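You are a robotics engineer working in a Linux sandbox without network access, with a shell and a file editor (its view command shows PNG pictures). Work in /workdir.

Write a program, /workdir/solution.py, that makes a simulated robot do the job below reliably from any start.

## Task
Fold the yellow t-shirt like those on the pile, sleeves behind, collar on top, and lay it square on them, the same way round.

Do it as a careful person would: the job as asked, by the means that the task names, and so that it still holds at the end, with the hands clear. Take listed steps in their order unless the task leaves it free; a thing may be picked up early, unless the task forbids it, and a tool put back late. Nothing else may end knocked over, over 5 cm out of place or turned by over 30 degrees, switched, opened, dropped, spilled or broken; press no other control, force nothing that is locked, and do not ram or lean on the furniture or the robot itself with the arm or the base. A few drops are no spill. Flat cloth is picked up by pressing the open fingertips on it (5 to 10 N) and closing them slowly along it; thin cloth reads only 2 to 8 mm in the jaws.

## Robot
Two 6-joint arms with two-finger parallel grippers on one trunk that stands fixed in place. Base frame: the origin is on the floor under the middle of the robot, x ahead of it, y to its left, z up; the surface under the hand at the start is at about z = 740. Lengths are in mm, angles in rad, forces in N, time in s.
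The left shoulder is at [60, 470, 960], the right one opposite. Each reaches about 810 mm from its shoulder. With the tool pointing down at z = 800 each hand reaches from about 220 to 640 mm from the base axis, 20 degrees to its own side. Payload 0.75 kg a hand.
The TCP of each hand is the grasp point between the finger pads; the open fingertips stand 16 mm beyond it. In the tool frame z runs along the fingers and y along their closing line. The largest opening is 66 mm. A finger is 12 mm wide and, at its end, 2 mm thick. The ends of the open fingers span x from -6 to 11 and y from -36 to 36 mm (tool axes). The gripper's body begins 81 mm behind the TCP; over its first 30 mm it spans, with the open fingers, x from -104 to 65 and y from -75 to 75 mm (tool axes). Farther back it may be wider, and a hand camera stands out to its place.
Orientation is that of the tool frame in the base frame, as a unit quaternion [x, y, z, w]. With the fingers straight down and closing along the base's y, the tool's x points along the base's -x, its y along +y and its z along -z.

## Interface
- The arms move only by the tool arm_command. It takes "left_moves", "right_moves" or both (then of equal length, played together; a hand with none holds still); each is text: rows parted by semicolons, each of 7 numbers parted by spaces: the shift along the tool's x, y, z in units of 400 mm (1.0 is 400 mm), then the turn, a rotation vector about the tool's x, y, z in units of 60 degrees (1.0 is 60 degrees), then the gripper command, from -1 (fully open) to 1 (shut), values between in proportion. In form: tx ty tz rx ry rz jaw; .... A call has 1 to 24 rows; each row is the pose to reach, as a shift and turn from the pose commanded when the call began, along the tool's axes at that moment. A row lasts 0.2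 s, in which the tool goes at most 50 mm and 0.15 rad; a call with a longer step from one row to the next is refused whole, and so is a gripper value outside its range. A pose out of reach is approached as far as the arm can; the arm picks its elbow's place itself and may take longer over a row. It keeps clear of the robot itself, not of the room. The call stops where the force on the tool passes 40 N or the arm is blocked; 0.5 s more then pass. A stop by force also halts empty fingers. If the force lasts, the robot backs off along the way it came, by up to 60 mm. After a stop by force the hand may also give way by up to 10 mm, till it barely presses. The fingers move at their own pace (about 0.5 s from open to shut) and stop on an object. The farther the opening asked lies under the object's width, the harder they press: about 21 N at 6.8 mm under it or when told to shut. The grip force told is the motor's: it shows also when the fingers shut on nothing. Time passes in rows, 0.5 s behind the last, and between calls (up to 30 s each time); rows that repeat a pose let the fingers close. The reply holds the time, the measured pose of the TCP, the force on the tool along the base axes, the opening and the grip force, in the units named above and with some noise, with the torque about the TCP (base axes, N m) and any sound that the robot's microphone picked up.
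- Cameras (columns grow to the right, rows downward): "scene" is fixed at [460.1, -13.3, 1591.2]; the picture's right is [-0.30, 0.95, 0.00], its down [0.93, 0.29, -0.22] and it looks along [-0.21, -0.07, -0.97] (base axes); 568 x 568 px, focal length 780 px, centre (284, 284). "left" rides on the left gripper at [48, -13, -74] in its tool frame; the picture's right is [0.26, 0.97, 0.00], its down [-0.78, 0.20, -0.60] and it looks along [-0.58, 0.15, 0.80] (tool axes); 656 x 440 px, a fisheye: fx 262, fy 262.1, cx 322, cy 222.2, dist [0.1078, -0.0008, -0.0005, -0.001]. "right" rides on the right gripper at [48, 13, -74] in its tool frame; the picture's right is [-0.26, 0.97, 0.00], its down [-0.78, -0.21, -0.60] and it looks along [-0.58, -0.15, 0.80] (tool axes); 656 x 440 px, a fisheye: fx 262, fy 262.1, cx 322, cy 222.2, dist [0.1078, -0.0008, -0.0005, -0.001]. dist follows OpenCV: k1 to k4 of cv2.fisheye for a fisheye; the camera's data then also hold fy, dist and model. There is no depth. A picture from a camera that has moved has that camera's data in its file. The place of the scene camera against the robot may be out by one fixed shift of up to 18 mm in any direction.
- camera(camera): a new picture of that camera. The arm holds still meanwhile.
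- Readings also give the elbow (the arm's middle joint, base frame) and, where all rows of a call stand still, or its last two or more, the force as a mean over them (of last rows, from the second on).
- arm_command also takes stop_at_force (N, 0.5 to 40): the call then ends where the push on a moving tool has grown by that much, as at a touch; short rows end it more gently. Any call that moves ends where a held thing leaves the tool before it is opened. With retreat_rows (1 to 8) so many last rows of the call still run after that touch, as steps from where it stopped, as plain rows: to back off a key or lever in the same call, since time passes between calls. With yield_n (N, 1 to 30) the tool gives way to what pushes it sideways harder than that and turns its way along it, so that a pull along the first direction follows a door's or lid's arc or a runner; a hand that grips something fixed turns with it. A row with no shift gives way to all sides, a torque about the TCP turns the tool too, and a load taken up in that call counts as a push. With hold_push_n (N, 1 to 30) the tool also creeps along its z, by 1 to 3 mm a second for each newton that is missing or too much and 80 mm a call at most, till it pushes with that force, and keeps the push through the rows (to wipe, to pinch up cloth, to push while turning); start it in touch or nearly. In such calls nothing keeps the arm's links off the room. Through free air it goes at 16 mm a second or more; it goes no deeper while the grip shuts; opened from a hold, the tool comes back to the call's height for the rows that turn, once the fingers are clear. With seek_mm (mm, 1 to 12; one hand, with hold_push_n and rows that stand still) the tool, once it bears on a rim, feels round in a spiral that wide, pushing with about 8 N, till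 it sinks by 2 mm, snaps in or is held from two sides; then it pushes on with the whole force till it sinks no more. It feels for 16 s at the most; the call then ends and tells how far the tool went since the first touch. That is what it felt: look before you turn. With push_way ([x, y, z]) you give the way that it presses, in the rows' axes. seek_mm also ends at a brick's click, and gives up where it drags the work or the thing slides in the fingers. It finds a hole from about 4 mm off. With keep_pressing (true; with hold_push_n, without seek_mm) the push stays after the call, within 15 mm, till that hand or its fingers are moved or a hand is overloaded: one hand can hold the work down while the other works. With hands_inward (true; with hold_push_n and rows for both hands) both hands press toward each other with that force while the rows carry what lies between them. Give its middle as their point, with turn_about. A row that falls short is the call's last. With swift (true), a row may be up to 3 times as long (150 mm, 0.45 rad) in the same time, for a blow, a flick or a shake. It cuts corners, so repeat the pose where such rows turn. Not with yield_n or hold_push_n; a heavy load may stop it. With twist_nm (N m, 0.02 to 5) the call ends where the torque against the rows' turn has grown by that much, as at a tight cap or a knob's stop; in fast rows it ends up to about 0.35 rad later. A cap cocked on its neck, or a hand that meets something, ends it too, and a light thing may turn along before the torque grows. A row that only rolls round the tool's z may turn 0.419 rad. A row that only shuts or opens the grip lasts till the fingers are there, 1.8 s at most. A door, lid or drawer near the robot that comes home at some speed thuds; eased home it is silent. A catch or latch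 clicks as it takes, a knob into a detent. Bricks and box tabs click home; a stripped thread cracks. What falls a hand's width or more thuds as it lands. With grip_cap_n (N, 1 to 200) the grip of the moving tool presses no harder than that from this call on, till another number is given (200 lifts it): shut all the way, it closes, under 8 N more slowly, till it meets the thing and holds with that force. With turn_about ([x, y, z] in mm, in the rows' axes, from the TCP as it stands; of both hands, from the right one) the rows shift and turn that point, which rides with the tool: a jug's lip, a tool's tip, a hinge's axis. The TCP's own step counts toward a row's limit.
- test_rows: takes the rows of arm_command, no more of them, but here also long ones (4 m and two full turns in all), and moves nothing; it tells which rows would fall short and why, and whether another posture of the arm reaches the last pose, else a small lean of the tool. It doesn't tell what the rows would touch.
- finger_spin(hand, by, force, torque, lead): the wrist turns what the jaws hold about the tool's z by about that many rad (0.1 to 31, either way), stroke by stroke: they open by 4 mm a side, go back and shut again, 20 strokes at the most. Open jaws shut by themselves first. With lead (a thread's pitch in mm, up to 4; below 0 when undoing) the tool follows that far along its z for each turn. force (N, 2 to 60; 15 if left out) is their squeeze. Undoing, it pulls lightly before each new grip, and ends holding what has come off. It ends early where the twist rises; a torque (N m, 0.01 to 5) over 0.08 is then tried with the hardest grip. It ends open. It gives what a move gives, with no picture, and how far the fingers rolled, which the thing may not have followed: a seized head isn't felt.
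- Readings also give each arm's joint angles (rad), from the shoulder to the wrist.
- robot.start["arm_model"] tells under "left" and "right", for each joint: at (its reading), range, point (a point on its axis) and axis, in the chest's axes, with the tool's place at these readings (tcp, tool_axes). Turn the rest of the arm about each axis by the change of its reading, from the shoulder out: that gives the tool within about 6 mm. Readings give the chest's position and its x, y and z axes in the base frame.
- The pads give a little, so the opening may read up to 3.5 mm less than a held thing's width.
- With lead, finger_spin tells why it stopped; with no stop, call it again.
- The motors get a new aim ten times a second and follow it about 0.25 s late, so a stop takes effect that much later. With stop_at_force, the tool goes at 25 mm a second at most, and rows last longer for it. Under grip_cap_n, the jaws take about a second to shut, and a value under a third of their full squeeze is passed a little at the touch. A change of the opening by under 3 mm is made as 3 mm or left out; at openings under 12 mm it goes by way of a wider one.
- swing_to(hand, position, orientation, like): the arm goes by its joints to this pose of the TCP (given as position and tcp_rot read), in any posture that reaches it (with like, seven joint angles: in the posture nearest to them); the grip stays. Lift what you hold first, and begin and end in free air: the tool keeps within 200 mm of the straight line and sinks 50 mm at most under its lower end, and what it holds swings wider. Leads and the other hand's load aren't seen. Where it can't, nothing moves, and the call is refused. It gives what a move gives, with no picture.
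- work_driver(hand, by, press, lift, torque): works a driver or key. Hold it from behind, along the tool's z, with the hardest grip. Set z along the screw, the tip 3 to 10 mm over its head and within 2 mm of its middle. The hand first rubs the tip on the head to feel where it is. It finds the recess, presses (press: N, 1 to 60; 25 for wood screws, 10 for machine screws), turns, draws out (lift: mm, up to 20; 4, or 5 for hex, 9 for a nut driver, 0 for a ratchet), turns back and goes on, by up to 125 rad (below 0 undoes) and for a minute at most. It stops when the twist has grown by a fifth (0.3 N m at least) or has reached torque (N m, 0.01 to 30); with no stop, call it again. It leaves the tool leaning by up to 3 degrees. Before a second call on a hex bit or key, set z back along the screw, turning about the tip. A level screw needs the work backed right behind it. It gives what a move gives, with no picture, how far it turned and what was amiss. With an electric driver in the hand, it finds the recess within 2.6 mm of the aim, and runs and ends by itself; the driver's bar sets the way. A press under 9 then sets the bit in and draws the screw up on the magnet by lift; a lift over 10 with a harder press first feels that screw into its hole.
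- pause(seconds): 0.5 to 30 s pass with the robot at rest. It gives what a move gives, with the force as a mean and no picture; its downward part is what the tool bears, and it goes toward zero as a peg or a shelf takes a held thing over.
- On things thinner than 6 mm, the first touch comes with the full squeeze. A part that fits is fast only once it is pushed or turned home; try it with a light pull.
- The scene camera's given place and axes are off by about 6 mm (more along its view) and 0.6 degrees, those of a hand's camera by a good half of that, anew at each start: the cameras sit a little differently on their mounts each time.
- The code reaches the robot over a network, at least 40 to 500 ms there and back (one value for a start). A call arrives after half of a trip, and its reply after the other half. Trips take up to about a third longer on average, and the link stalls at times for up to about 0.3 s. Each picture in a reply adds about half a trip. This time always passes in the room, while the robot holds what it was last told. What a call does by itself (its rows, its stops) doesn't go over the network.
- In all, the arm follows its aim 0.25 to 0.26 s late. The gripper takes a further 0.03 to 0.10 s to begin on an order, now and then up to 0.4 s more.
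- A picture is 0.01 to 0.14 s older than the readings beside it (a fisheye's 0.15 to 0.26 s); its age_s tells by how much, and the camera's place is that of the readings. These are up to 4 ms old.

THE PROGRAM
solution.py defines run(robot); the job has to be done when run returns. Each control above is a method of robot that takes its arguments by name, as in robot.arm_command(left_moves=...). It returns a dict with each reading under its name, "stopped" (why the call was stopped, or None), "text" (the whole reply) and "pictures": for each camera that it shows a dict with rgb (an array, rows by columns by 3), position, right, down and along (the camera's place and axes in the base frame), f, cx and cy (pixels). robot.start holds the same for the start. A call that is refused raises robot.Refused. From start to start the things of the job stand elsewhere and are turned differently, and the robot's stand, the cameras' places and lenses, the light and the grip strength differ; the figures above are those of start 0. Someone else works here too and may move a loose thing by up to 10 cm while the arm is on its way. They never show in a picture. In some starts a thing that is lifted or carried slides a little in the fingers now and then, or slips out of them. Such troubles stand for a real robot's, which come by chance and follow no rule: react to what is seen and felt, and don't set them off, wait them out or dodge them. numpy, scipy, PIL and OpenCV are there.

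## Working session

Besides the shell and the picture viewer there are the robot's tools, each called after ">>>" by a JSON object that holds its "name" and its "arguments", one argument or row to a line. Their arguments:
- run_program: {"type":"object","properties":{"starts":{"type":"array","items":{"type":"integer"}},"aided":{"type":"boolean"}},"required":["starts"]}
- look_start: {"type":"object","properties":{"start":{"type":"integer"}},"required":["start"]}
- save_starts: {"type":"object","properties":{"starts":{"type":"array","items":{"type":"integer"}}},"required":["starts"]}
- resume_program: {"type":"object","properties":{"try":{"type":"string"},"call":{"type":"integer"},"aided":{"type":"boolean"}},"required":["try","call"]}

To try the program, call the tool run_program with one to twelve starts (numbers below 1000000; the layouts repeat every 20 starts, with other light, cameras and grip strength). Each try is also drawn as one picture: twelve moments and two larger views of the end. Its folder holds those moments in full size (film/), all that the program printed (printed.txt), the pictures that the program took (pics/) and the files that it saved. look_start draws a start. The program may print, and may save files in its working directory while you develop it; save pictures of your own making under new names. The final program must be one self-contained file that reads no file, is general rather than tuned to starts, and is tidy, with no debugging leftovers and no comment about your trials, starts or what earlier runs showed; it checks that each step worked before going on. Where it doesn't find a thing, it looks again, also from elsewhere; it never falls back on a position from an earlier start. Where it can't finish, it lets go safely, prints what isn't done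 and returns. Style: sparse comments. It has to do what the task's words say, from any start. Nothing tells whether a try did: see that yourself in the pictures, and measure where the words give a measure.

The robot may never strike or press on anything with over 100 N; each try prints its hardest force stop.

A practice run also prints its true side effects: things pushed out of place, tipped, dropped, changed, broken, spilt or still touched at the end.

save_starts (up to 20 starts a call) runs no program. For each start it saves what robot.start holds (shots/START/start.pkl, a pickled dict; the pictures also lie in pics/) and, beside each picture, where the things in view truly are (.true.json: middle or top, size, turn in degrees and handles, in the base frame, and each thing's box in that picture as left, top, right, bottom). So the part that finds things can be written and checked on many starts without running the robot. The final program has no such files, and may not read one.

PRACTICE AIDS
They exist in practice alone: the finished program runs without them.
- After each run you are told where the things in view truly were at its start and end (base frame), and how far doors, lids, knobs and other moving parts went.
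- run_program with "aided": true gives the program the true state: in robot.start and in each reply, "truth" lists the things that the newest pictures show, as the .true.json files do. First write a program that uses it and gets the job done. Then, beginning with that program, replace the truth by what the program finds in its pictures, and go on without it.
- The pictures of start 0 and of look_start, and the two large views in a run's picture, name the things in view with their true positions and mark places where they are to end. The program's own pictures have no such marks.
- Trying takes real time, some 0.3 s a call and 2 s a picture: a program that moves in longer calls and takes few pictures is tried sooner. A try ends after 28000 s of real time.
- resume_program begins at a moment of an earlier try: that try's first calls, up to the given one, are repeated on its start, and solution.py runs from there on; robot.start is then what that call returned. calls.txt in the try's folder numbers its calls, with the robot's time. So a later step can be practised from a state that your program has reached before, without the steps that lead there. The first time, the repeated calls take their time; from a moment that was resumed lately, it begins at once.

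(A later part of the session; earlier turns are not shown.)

>>> {"name": "run_program", "arguments": {
  "starts": [0],
  "aided": true
}}

```text
start 0: the program ran to its end; ended at 8 s after 6 calls; force stops 0; side effects: none; picture: runs/003_start0/film.png
truly, at the start (base frame, mm): yellow t-shirt middle [479.0, -2.0, 775.0], its own corners (two of the hem, then the upper outer ends) [[399.0, -7.0, 742.0], [472.0, 20.0, 741.0], [508.0, -98.0, 741.0], [410.0, 63.0, 743.0]], the middle of its top edge [578.0, -42.0, 742.0], 17% lying open
truly, at the end (base frame, mm): yellow t-shirt middle [479.0, -2.0, 775.0], its own corners (two of the hem, then the upper outer ends) [[399.0, -7.0, 742.0], [472.0, 20.0, 741.0], [508.0, -98.0, 741.0], [410.0, 63.0, 743.0]], the middle of its top edge [578.0, -42.0, 742.0], 17% lying open; folded yellow t-shirt middle [491.0, -426.0, 771.0], turned -102.0 degrees; folded yellow t-shirt middle [501.0, -429.0, 750.0], turned -105.0 degrees
[[399.0, -7.0, 742.0], [472.0, 20.0, 741.0], [508.0, -98.0, 741.0], [410.0, 63.0, 743.0]], 'lies_open': 0.17, 'neck': [578.0, -42.0, 742.0]}, {'name': 'folded yellow t-shirt', 'centre': [491.0, -426.0, 771.0], 'size': [215.0, 244.0, 21.0], 'yaw': -102.0, 'tilt': 0, 'foot_top_z': [761.0, 781.0]}, {'name': 'folded yellow t-shirt', 'centre': [501.0, -429.0, 750.0], 'size': [215.0, 244.0, 21.0], 'yaw': -105.0, 'tilt': 0, 'foot_top_z': [738.0, 762.0]}]}
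real 0.6078498363494873 taken ['stopped', 'text', 'taken', 'truth', 'pictures']
real 1.186107873916626 taken ['stopped', 'text', 'taken', 'truth', 'pictures']
real 1.0589094161987305 taken ['stopped', 'text', 'taken', 'truth', 'pictures']
real 2.3043229579925537 clock: 8.3
left_position: [329.2, 483.2, 1094.7]
left_tcp_rot: [-0.001, 1.0, -0.01, -0.009]
left_contact_force: [2.5, -0.5, -3.0]
left_mean force: [1.97, -0.72, -3.84]
left_moment: [0.09, -0.13, 0.03]
left_grip_width: 66.0
left_grip_force: 0.0
left_joint angles: [-0.063, -0.278, 0.0, 1.751, 0.017, 1.689, -0.059]
left_elbow: [34.8, 468.2, 1264.9]
right_position: [332.9, -398.5, 1096.3]
right_tcp_rot: [-0.001, 1.0, 0.004, -0.006]
right_contact_force: [4.1, 2.2, 1.6]
right_mean force: [5.38, 2.03, 1.81]
right_moment: [0.01, -0.16, -0.03]
right_grip_width: 66.0
right_grip_force: 0.0
right_joint angles: [0.25, -0.243, 0.0, 1.712, 0.01, 1.684, 0.248]
right_elbow: [45.8, -474.0, 1266.2]
chest position: [-0.0, -0.1, 960.0]
chest axes: [[1.0, 0.0, 0.0], [0.0, 1.0, 0.0], [0.0, 0.0, 1.0]]
{'stopped': None, 'text': 'left hand would fall short: row 1 (row 1: the arm is stretched; short by 79.0 mm and 0.0 rad; no clear posture reaches the last pose from here)', 'left hand would fall short': 'row 1 (row 1: the arm is stretched; short by 79.0 mm and 0.0 rad; no clear posture reaches the last pose from here)', 'truth': [{'name': 'yellow t-shirt', 'centre': [479.0, -2.0, 775.0], 'corners': [[363.0, 52.0, 744.0], [505.0, -112.0, 743.0], [590.0, -52.0, 747.0], [507.0, 88.0, 750.0]], 'top_z': 868.0, 'own_corners': [[399.0, -7.0, 742.0], [472.0, 20.0, 741.0], [508.0, -98.0, 741.0], [410.0, 63.0, 743.0]], 'lies_open': 0.17, 'neck': [578.0, -42.0, 742.0]}, {'name': 'folded yellow t-shirt', 'centre': [491.0, -426.0, 771.0], 'size': [215.0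, 244.0, 21.0], 'yaw': -102.0, 'tilt': 0, 'foot_top_z': [761.0, 781.0]}, {'name': 'folded yellow t-shirt', 'centre': [501.0, -429.0, 750.0], 'size': [215.0, 244.0, 21.0], 'yaw': -105.0, 'tilt': 0, 'foot_top_z': [738.0, 762.0]}], 'pictures': {}}
```

```bash
cd /workdir; ls -R runs/003_start0; cat runs/003_start0/calls.txt | cut -c1-300; head -c 3000 runs/003_start0/printed.txt
```

```text
runs/003_start0:
calls.txt
film
film.png
pics
printed.txt
solution.py

runs/003_start0/film:
00_0s.png
01_0s.png
02_2s.png
03_2s.png
04_2s.png
05_2s.png
06_8s.png
07_8s.png
08_8s.png
09_8s.png
10_8s.png
11_8s.png

runs/003_start0/pics:
000_left.json
000_left.png
000_right.json
000_right.png
000_scene.json
000_scene.png
002_scene.json
002_scene.png
003_left.json
003_left.png
004_right.json
004_right.png
1 2.4 s arm_command
2 2.5 s camera
3 2.6 s camera
4 2.7 s camera
5 8.3 s pause
6 8.3 s test_rows
['Refused', 'start']
real 1.385655403137207 9 []
clock: 2.4
left_position: [329.5, 481.7, 1091.6]
left_tcp_rot: [0.001, 1.0, -0.008, -0.012]
left_contact_force: [0.8, 0.0, -5.2]
left_moment: [0.03, -0.24, 0.03]
left_grip_width: 66.0
left_grip_force: 0.0
left_joint angles: [-0.054, -0.276, 0.0, 1.758, 0.017, 1.684, -0.056]
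left_elbow: [36.0, 469.2, 1264.9]
right_position: [333.4, -397.3, 1096.6]
right_tcp_rot: [-0.002, 1.0, 0.004, -0.005]
right_contact_force: [6.5, 1.9, 2.0]
right_moment: [-0.02, -0.2, -0.02]
right_grip_width: 66.0
right_grip_force: 0.0
right_joint angles: [0.253, -0.241, 0.0, 1.709, 0.009, 1.682, 0.251]
right_elbow: [47.0, -473.1, 1266.1]
left joints allow a turn about the tool's z of: [2.967, -2.967]
right joints allow a turn about the tool's z of: [2.793, -3.316]
chest position: [-0.0, -0.1, 960.0]
chest axes: [[1.0, 0.0, 0.0], [0.0, 1.0, 0.0], [0.0, 0.0, 1.0]]
{'stopped': None, 'clock': 2.4, 'left_position': [329.5, 481.7, 1091.6], 'left_tcp_rot': [0.001, 1.0, -0.008, -0.012], 'left_contact_force': [0.8, 0.0, -5.2], 'left_moment': [0.03, -0.24, 0.03], 'left_grip_width': 66.0, 'left_grip_force': 0.0, 'left_joint angles': [-0.054, -0.276, 0.0, 1.758, 0.017, 1.684, -0.056], 'left_elbow': [36.0, 469.2, 1264.9], 'right_position': [333.4, -397.3, 1096.6], 'right_tcp_rot': [-0.002, 1.0, 0.004, -0.005], 'right_contact_force': [6.5, 1.9, 2.0], 'right_moment': [-0.02, -0.2, -0.02], 'right_grip_width': 66.0, 'right_grip_force': 0.0, 'right_joint angles': [0.253, -0.241, 0.0, 1.709, 0.009, 1.682, 0.251], 'right_elbow': [47.0, -473.1, 1266.1], "left joints allow a turn about the tool's z of": [2.967, -2.967], "right joints allow a turn about the tool's z of": [2.793, -3.316], 'chest position': [-0.0, -0.1, 960.0], 'chest axes': [[1.0, 0.0, 0.0], [0.0, 1.0, 0.0], [0.0, 0.0, 1.0]], 'truth': [{'name': 'yellow t-shirt', 'centre': [479.0, -2.0, 775.0], 'corners': [[363.0, 52.0, 744.0], [505.0, -112.0, 743.0], [590.0, -52.0, 747.0], [507.0, 88.0, 750.0]], 'top_z': 868.0, 'own_corners': [[399.0, -7.0, 742.0], [472.0, 20.0, 741.0], [508.0, -98.0, 741.0], [410.0, 63.0, 743.0]], 'lies_open':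 0.17, 'neck': [578.0, -42.0, 742.0]}, {'name': 'folded yellow t-shirt', 'centre': [491.0, -426.0, 771.0], 'size': [215.0, 244.0, 21.0], 'yaw': -102.0, 'tilt': 0, 'foot_top_z': [761.0, 781.0]}, {'name': 'folded yellow t-shirt', 'centre': [501.0, -429.0, 750.0], 'size': [215.0, 244.0, 21.0], 'yaw': -105.0, 'tilt': 0, 'foot_top_z': [738.0, 762.0]}]}
real 0.6078498363494873 taken ['stopped', 'text', 'taken', 'truth', 'pictures']
real 1.186107873916626 taken ['stopped', 'text', 'taken', 'truth', 'pictures']
real 1.0589094161987305 taken ['stopped', 'text', 'taken', 'truth', 'pictures']
real 2.3043229579925537 clock: 8.3
left_position: [329.2, 483.2, 1094.7]
left_tcp_rot: [-0.001, 1.0, -0.01, -0.009]
left_contact_force: [2.5, -0.5, -3.0]
left_mean force: [1.97, -0.72, -3.84]
left_moment: [0.09, -0.13, 0.03]
left_grip_width: 66.0
left_grip_force: 0.0
left_joint angles:
```

View /workdir/runs/003_start0/film.png

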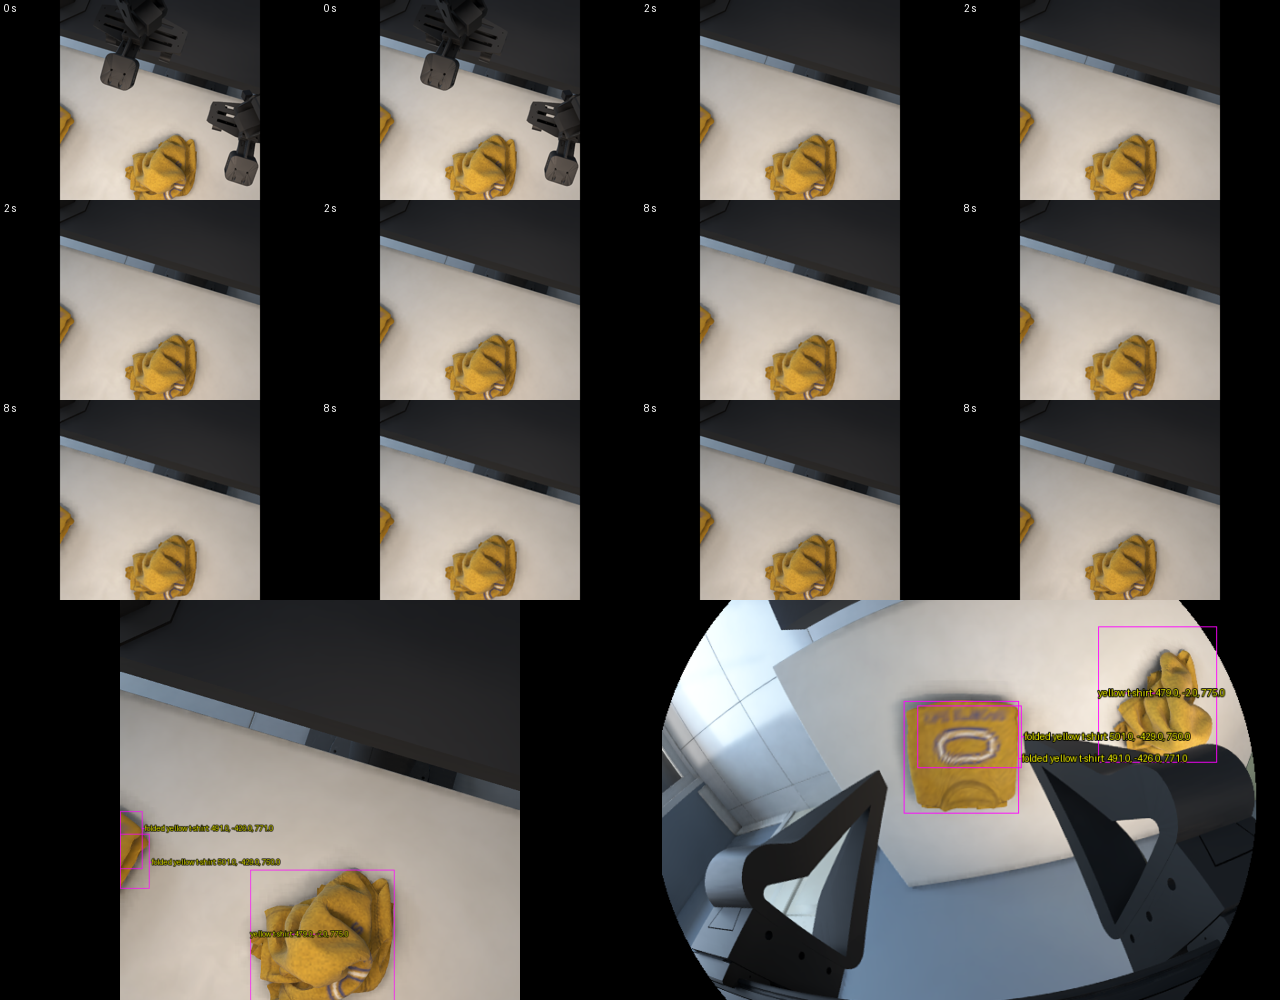

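```bash
cd /workdir; python3 -c "
import cv2,numpy as np
a=cv2.imread('runs/003_start0/pics/004_right.png');b=cv2.imread('runs/003_start0/pics/003_left.png')
c=cv2.resize(a[80:240,240:400],None,fx=4,fy=4,interpolation=cv2.INTER_CUBIC)
top=np.hstack([a,b]); bot=np.zeros((640,top.shape[1],3),np.uint8); bot[:,:640]=c
d=cv2.imread('shots/12/pics/000_scene.png'); bot[:,660:1300]=cv2.resize(d[168:368,368:568],(640,640),interpolation=cv2.INTER_CUBIC)
cv2.imwrite('v/a.png',np.vstack([top,bot]))
"
```

```text
(no output)
```

View /workdir/v/a.png

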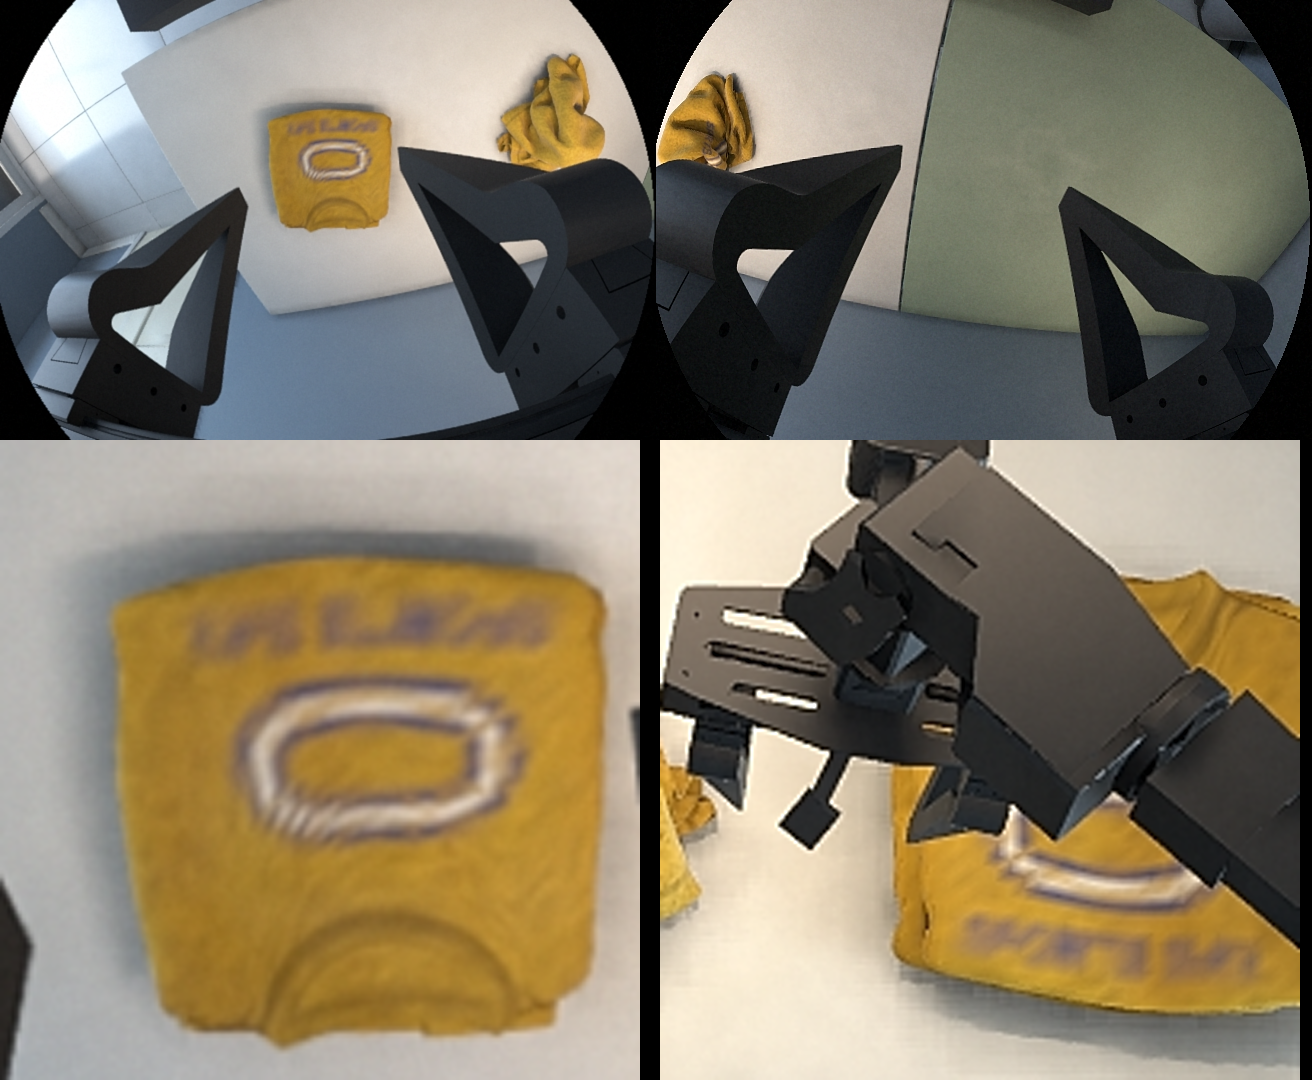

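```bash
mkdir -p /workdir/src /workdir/exp; cd /workdir; cat > src/core0.py <<'EOF'
import time
import numpy as np
import cv2
from scipy.spatial.transform import Rotation as Rot

HANDS = ('left', 'right')
SIDE = {'left': 1.0, 'right': -1.0}
OPEN, SHUT = -1.0, 1.0
TABLE = 740.0


def vec(*a):
    return np.array(a, float)


def unit(v):
    return np.asarray(v, float) / (np.linalg.norm(v) + 1e-12)


def aim(yaw=0.0, tilt=0.0, spin=0.0):
    """Fingers down, leaned by tilt toward the heading yaw, then spun about themselves (degrees)."""
    return Rot.from_euler('ZYZ', [yaw, 180.0 - tilt, -spin], degrees=True)


def shoulder(hand):
    return vec(60.0, 470.0 * SIDE[hand], 960.0)


def joints(hand, p, r):
    """Yaw, shoulder, elbow, forearm roll, wrist, tool roll for a pose, or None out of reach."""
    m = r.as_matrix()
    w = p - 200.0 * m[:, 2] - shoulder(hand)
    yaw, d = np.arctan2(w[1], w[0]), np.linalg.norm(w)
    if not 110.0 < d < 603.0:
        return None
    upper = np.arctan2(np.hypot(w[0], w[1]), w[2]) - np.arccos((d * d + 305.9 ** 2 - 300.0 ** 2) / (2 * d * 305.9))
    fore = upper + np.arccos((d * d - 305.9 ** 2 - 300.0 ** 2) / (2 * 305.9 * 300.0))
    k = Rot.from_euler('ZY', [yaw, fore]).as_matrix().T @ m
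    bend = np.arccos(np.clip(k[2, 2], -1, 1))
    q = vec(yaw, upper - 0.197, fore - upper + 0.197, np.arctan2(k[1, 2], k[0, 2]), bend, np.arctan2(k[2, 1], -k[2, 0]))
    return q if -1.7 < q[1] < 1.2 and bend < 2.15 else None


class Rig:
    def __init__(self, robot):
        self.robot, self.now = robot, robot.start
        self.cmd = {h: self.pose(h) for h in HANDS}
        self.jaw = {h: OPEN for h in HANDS}

    def pose(self, h):
        return vec(*self.now[h + '_position']), Rot.from_quat(self.now[h + '_tcp_rot'])

    def pos(self, h):
        return vec(*self.now[h + '_position'])

    def force(self, h):
        return vec(*self.now.get(h + '_mean force', self.now[h + '_contact_force']))

    def width(self, h):
        return self.now[h + '_grip_width']

    def rows(self, plan, **opts):
        n = len(next(iter(plan.values())))
        for a in range(0, n, 24):
            kw = dict(opts)
            for h, rows in plan.items():
                p0, r0 = self.cmd[h]
                text = []
                for p, r, jaw in rows[a:a + 24]:
                    v = [*(r0.inv().apply(p - p0) / 400.0), *((r0.inv() * r).as_rotvec() / (np.pi / 3)), jaw]
                    text.append(' '.join(f'{x:.5f}' for x in v))
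                kw[h + '_moves'] = ';'.join(text)
            self.now = self.robot.arm_command(**kw)
            for h, rows in plan.items():
                p, r, self.jaw[h] = rows[a:a + 24][-1]
                self.cmd[h] = (p, r)
            if self.now['stopped']:
                print('STOP', self.now['stopped'])
                for h in plan:
                    self.cmd[h] = self.pose(h)
                return False
        return True

    def go(self, ways, step=45.0, turn=0.14, hold=0, **opts):
        """ways: hand -> list of (position, rotation or None, jaw or None); the lists are of equal length."""
        ways = {h: w if isinstance(w, list) else [w] for h, w in ways.items()}
        at = {h: (*self.cmd[h], self.jaw[h]) for h in ways}
        plan = {h: [] for h in ways}
        for i in range(len(next(iter(ways.values())))):
            to = {}
            for h, w in ways.items():
                g = list(w[i]) + [None] * (3 - len(w[i]))
                to[h] = [b if a is None else a for a, b in zip(g, at[h])]
                to[h][0] = np.asarray(to[h][0], float)
            n = max(max(np.linalg.norm(to[h][0] - at[h][0]) / step, (at[h][1].inv() * to[h][1]).magnitude() / turn) for h in ways)
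            n = max(1, int(np.ceil(n)))
            for h in ways:
                (p0, r0, j0), (p1, r1, j1) = at[h], to[h]
                w = (r0.inv() * r1).as_rotvec()
                plan[h] += [(p0 + (p1 - p0) * k / n, r0 * Rot.from_rotvec(w * k / n), j1) for k in range(1, n + 1)]
            at = to
        for h in ways:
            plan[h] += [plan[h][-1]] * hold
        return self.rows(plan, **opts)

    def grip(self, jaws, n=1, **opts):
        return self.rows({h: [(*self.cmd[h], self.jaw[h] + (j - self.jaw[h]) * k / n) for k in range(1, n + 1)] for h, j in jaws.items()}, **opts)

    def shot(self, cam):
        r = self.robot.camera(camera=cam)
        self.truth = r.get('truth')
        return r['pictures'][cam]

    def say(self, tag=''):
        s = f"[{self.now['clock']:.1f} {time.time()-T0:.0f}s] {tag}"
        for h in HANDS:
            s += f" | {h[0]} {np.round(self.pos(h)).astype(int)} d{np.round(self.pos(h)-self.cmd[h][0]).astype(int)} F{np.round(self.force(h),1)} w{self.width(h)}"
        print(s)
        for t in self.now.get('truth', []):
            if t['name'] == 'yellow t-shirt':
                print('     own', np.array(t['own_corners']).astype(int).tolist(), 'neck', t['neck'], 'open', t['lies_open'], 'c', t['centre'], 'top', t['top_z'])

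T0 = time.time()
EOF
cat > exp/e2.py <<'EOF'

def run(robot):
    g = Rig(robot)
    t = [x for x in robot.start['truth'] if x['name'] == 'yellow t-shirt'][0]
    c = vec(*t['centre'])
    d = c - shoulder('left'); yaw = np.degrees(np.arctan2(d[1], d[0]))
    R = aim(yaw, 25)
    g.go({'left': (vec(c[0], c[1], 950), R), 'right': (vec(330, -400, 1150), aim(60, 30), SHUT)}); g.say('above')
    g.shot('right')
    g.go({'left': (vec(c[0], c[1], 810), R)}, step=25); g.say('down')
    g.shot('left')
    g.grip({'left': SHUT}); g.say('shut')
    g.go({'left': (vec(c[0], c[1], 1000), R)}); g.say('up')
    g.shot('right'); g.shot('left')
    g.go({'left': (vec(430, 50, 1400), aim(yaw, 80)), 'right': (vec(400, -420, 1150), aim(90, 60))}); g.say('up')
    g.shot('right'); g.shot('left'); g.shot('scene')
    robot.pause(seconds=2)
    g.shot('right')
    g.go({'right': (vec(400, -420, 1000), aim(90, 80))}); g.say('up')
    g.shot('right')
EOF
cat src/core0.py exp/e2.py > solution.py
python3 -c "
from solution import *
print(aim().as_quat(), aim(0,30).as_matrix().round(2), aim(0,0,30).as_matrix().round(2), aim(30).as_matrix().round(2))
print(joints('left',vec(333.8,118.8,981.1),Rot.from_quat([0,1,.004,-.003])),joints('right',vec(265.9,-115.7,1078.8),aim()))
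print(joints('left',vec(430,50,1400),aim(-48,80)),joints('right',vec(400, -420, 1000), aim(90, 80)),joints('right',vec(400, -420, 1150), aim(90, 60)),joints('left',vec(479,0,810),aim(-48,25)))
"
```

```text
[0.000000e+00 1.000000e+00 0.000000e+00 6.123234e-17] [[-0.87  0.    0.5 ]
 [ 0.    1.    0.  ]
 [-0.5   0.   -0.87]] [[-0.87 -0.5   0.  ]
 [-0.5   0.87  0.  ]
 [-0.   -0.   -1.  ]] [[-0.87 -0.5   0.  ]
 [-0.5   0.87  0.  ]
 [-0.    0.   -1.  ]]
[-9.08694374e-01  3.18225719e-01  1.40347108e+00  1.87854762e-04
  1.42989405e+00 -9.08721686e-01] [ 1.04435549e+00  1.76869525e-01  1.28024463e+00 -5.06991747e-17
  1.68447850e+00  1.04435549e+00]
[-0.85449384  0.29026362  0.53080848  0.0206476   0.92438359 -0.01534413] [-0.40798685  0.28946124  1.99192254  1.16677282  1.75473315 -2.35535088] [-0.34765021  0.00638673  1.59639781  1.01193609  1.85344841 -1.77841992] [-0.84346994  0.87285979  1.09367198  0.00358495  0.73873802 -0.00782717]
```

>>> {"name": "run_program", "arguments": {
  "starts": [0],
  "aided": true
}}

```text
start 0: the program ran to its end; ended at 16 s after 16 calls; force stops 0; side effects: sports tee is still touched; picture: runs/004_start0/film.png
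truly, at the start (base frame, mm): yellow t-shirt middle [479.0, -2.0, 775.0], its own corners (two of the hem, then the upper outer ends) [[399.0, -7.0, 742.0], [472.0, 20.0, 741.0], [508.0, -98.0, 741.0], [410.0, 63.0, 743.0]], the middle of its top edge [578.0, -42.0, 742.0], 17% lying open
truly, at the end (base frame, mm): yellow t-shirt middle [452.0, 13.0, 1287.0], its own corners (two of the hem, then the upper outer ends) [[429.0, -73.0, 1225.0], [462.0, 0.0, 1275.0], [532.0, 8.0, 1209.0], [399.0, -35.0, 1108.0]], the middle of its top edge [514.0, 40.0, 1170.0], 11% lying open; folded yellow t-shirt middle [491.0, -426.0, 771.0], turned -102.0 degrees; folded yellow t-shirt middle [501.0, -429.0, 750.0], turned -105.0 degrees
[2.5 1s] above | l [475   0 954] d[-4  3  4] F[-11.2  11.6  -2.4] w66.0 | r [ 328 -401 1149] d[-2 -1 -1] F[-5.1  1.4 -6.9] w0.0
     own [[399, -7, 742], [472, 20, 741], [508, -98, 741], [410, 63, 743]] neck [578.0, -42.0, 742.0] open 0.17 c [479.0, -2.0, 775.0] top 868.0
[4.4 7s] down | l [480  -4 822] d[ 1 -2 12] F[ 1.3 -2.5  4. ] w66.0 | r [ 328 -401 1149] d[-2 -1 -1] F[-5.   2.4 -5.5] w0.0
     own [[399, -7, 742], [472, 20, 741], [508, -98, 741], [410, 63, 743]] neck [578.0, -42.0, 742.0] open 0.17 c [479.0, -2.0, 770.0] top 836.0
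[6.6 20s] shut | l [480  -3 818] d[ 1 -1  8] F[-0.8  1.5  2.7] w6.8 | r [ 329 -401 1150] d[-1 -1  0] F[-3.6  1.6 -4.3] w0.0
     own [[399, -7, 742], [472, 20, 741], [508, -98, 741], [410, 63, 743]] neck [578.0, -42.0, 742.0] open 0.17 c [479.0, -2.0, 769.0] top 839.0
[8.2 29s] up | l [477   0 982] d[ -2   2 -18] F[-3.9  5.2 -4.4] w6.5 | r [ 329 -401 1150] d[-1 -1  0] F[-3.3  1.9 -3.2] w0.0
     own [[443, -45, 768], [464, 18, 837], [541, -1, 759], [398, 29, 743]] neck [549.0, 52.0, 760.0] open 0.15 c [477.0, 9.0, 859.0] top 1000.0
[11.1 45s] up | l [ 428   51 1404] d[-2  1  4] F[ -8.9   9.  -14.8] w6.5 | r [ 396 -422 1148] d[-4 -2 -2] F[-7.4  4.  -4.4] w0.0
     own [[431, -75, 1225], [461, 1, 1274], [533, 8, 1208], [400, -51, 1110]] neck [512.0, 45.0, 1169.0] open 0.11 c [451.0, 12.0, 1287.0] top 1443.0
[15.6 68s] up | l [ 428   51 1406] d[-2  1  6] F[ -5.9   7.2 -10. ] w6.5 | r [ 401 -421 1003] d[ 1 -1  3] F[2.6 0.  2.8] w0.0
     own [[429, -73, 1225], [462, 0, 1275], [532, 8, 1209], [399, -35, 1108]] neck [513.0, 40.0, 1170.0] open 0.11 c [452.0, 13.0, 1287.0] top 1444.0
```

```bash
cd /workdir; cat > mont.py <<'EOF'
import sys,glob,cv2,numpy as np,os
def mont(files,out,cols=3,w=656):
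    ims=[]
    for f in files:
        im=cv2.imread(f) if isinstance(f,str) else f
        h=int(w*440/656)
        s=min(w/im.shape[1],h/im.shape[0]); im=cv2.resize(im,None,fx=s,fy=s,interpolation=cv2.INTER_AREA)
        c=np.zeros((h,w,3),np.uint8); c[:im.shape[0],:im.shape[1]]=im[:h,:w]
        if isinstance(f,str): cv2.putText(c,os.path.basename(f)[:-4],(4,16),0,0.55,(0,0,255),2)
        ims.append(c)
    while len(ims)%cols: ims.append(np.zeros_like(ims[0]))
    cv2.imwrite(out,np.vstack([np.hstack(ims[i:i+cols]) for i in range(0,len(ims),cols)]))
if __name__=='__main__':
    d=sorted(glob.glob(f'runs/{sys.argv[1]}*'))[0]
    fs=[f for f in sorted(glob.glob(d+'/pics/*.png')) if not os.path.basename(f).startswith('000')]
    a=int(sys.argv[2]) if len(sys.argv)>2 else 0; b=int(sys.argv[3]) if len(sys.argv)>3 else None
    cols=int(sys.argv[4]) if len(sys.argv)>4 else 3; w=int(sys.argv[5]) if len(sys.argv)>5 else 560
    print(len(fs)); mont(fs[a:b],'v/m.png',cols,w)
EOF
python3 mont.py 004
```

```text
9
```

View /workdir/v/m.png

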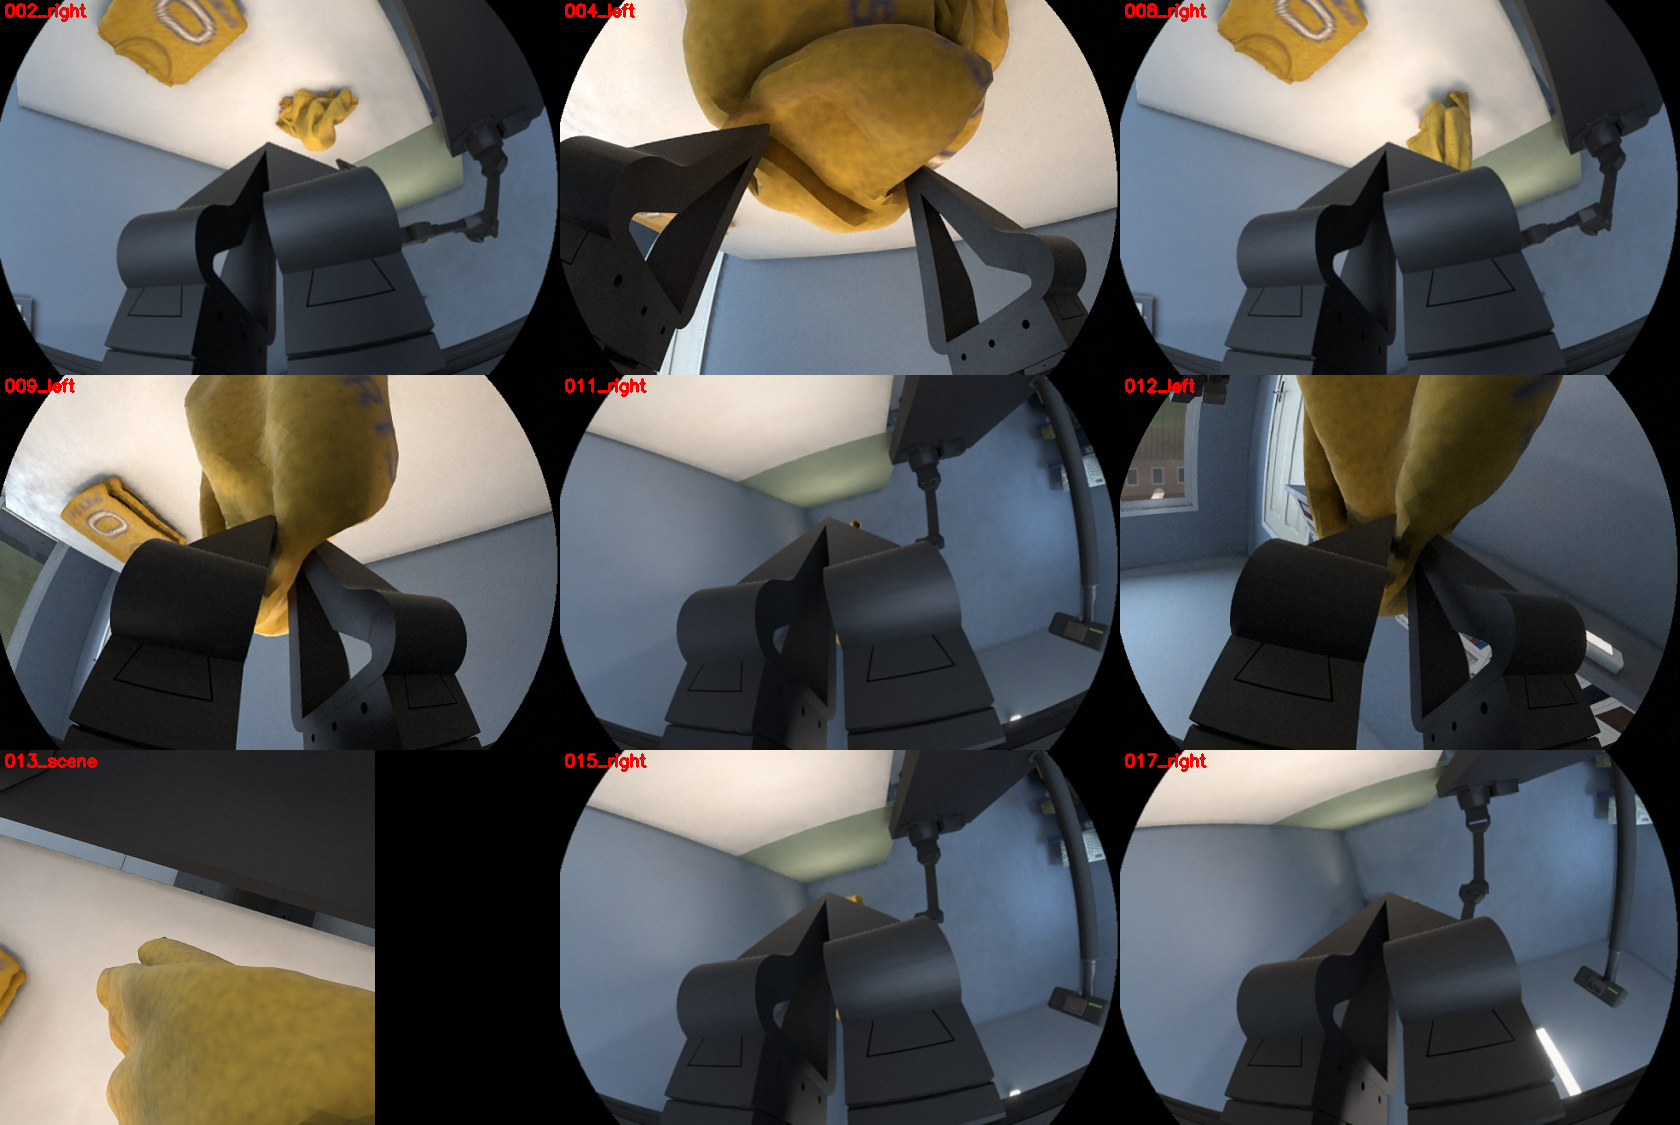

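```bash
cd /workdir; cat >> src/core0.py <<'EOF'


def heading(h, p):
    d = np.asarray(p)[:2] - shoulder(h)[:2]
    return np.degrees(np.arctan2(d[1], d[0])), np.hypot(*d)


def reach_rot(h, p, tilt=0, spin=0):
    yaw, _ = heading(h, p)
    for t in range(tilt, 125, 5):
        r = aim(yaw, t, spin)
        if joints(h, np.asarray(p, float), r) is not None and joints(h, np.asarray(p, float) + 15 * vec(np.cos(np.radians(yaw)), np.sin(np.radians(yaw)), 0), r) is not None:
            return r
    print('no reach', h, p)
    return aim(yaw, 45, spin)


def pinch(g, h, xy, r=None, opening=OPEN, push=6):
    tip = vec(xy[0], xy[1], TABLE)
    r = r or reach_rot(h, tip + vec(0, 0, 16))
    z = r.as_matrix()[:, 2]
    p = tip - 16 * z
    g.go({h: [(p + vec(0, 0, 90), r, opening), (p + vec(0, 0, 14), r, opening)]}); g.say('pre')
    way = r.inv().apply([0, 0, -1.0]).tolist()
    g.rows({h: [(*g.cmd[h], opening)] * 6 + [(*g.cmd[h], opening + (SHUT - opening) * k / 8) for k in range(1, 9)]}, hold_push_n=push, push_way=way)
    g.say('pinched'); print(g.now['text'][-400:])
    g.cmd[h] = (vec(*g.cmd[h][0][:2], g.pos(h)[2] - 4), g.cmd[h][1])


def shirt(g):
    return [x for x in g.now['truth'] if x['name'] == 'yellow t-shirt'][0]
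EOF
cat > exp/e3.py <<'EOF'

def run(robot):
    g = Rig(robot)
    c = vec(*shirt(g)['centre'])
    R = reach_rot('left', vec(c[0], c[1], 800), 20)
    g.go({'left': (vec(c[0], c[1], 950), R), 'right': (vec(330, -400, 1150), aim(40, 10))})
    g.go({'left': (vec(c[0], c[1], 810), R)}, step=25)
    g.grip({'left': SHUT}); g.say('shut')
    g.go({'left': [(vec(c[0], c[1], 1150), R), (vec(420, 0, 1150), aim(-50, 30))]}); g.say('up')
    g.shot('right')
    own = np.array(shirt(g)['own_corners']); k = int(np.argmin(own[:, 2])); drop = 1150 - own[k, 2]
    g.go({'left': [(vec(420, -30, 735 + drop), None), (vec(420, 200, 850), aim(-35, 20))]}); g.say('laid')
    g.shot('right'); g.shot('scene')
    own = np.array(shirt(g)['own_corners'])
    pinch(g, 'right', own[k, :2] + vec(0, 12))
    g.shot('right')
    g.go({'left': [(None, None, OPEN), (vec(350, 400, 1150), aim(-40, 10))]} if False else {'left': [(g.cmd['left'][0], None, OPEN), (g.cmd['left'][0] + vec(0, 0, 5), None, OPEN), (vec(350, 420, 1150), aim(-60, 35))]})
    g.go({'right': [(vec(420, -50, 1000), None), (vec(420, -50, 1430), aim(50, 70))]}, hold=3); g.say('up2')
    g.shot('left')
    own = np.array(shirt(g)['own_corners']); k = int(np.argmin(own[:, 2])); drop = 1430 - own[k, 2]
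    g.go({'right': [(vec(420, 150, 1430), aim(60, 80)), (vec(420, 150, 735 + drop), None), (vec(380, -250, 1000), aim(35, 20))]}); g.say('laid2')
    g.shot('left'); g.shot('scene')
    own = np.array(shirt(g)['own_corners'])
    pinch(g, 'left', own[k, :2] + vec(0, -12))
    g.go({'left': (vec(420, 330, 1250), aim(-30, 40)), 'right': (vec(420, -330, 1250), aim(30, 40))}, hold=3); g.say('spread')
    g.shot('left'); g.shot('right'); g.shot('scene')
EOF
cat src/core0.py exp/e3.py > solution.py
```

```text
(no output)
```

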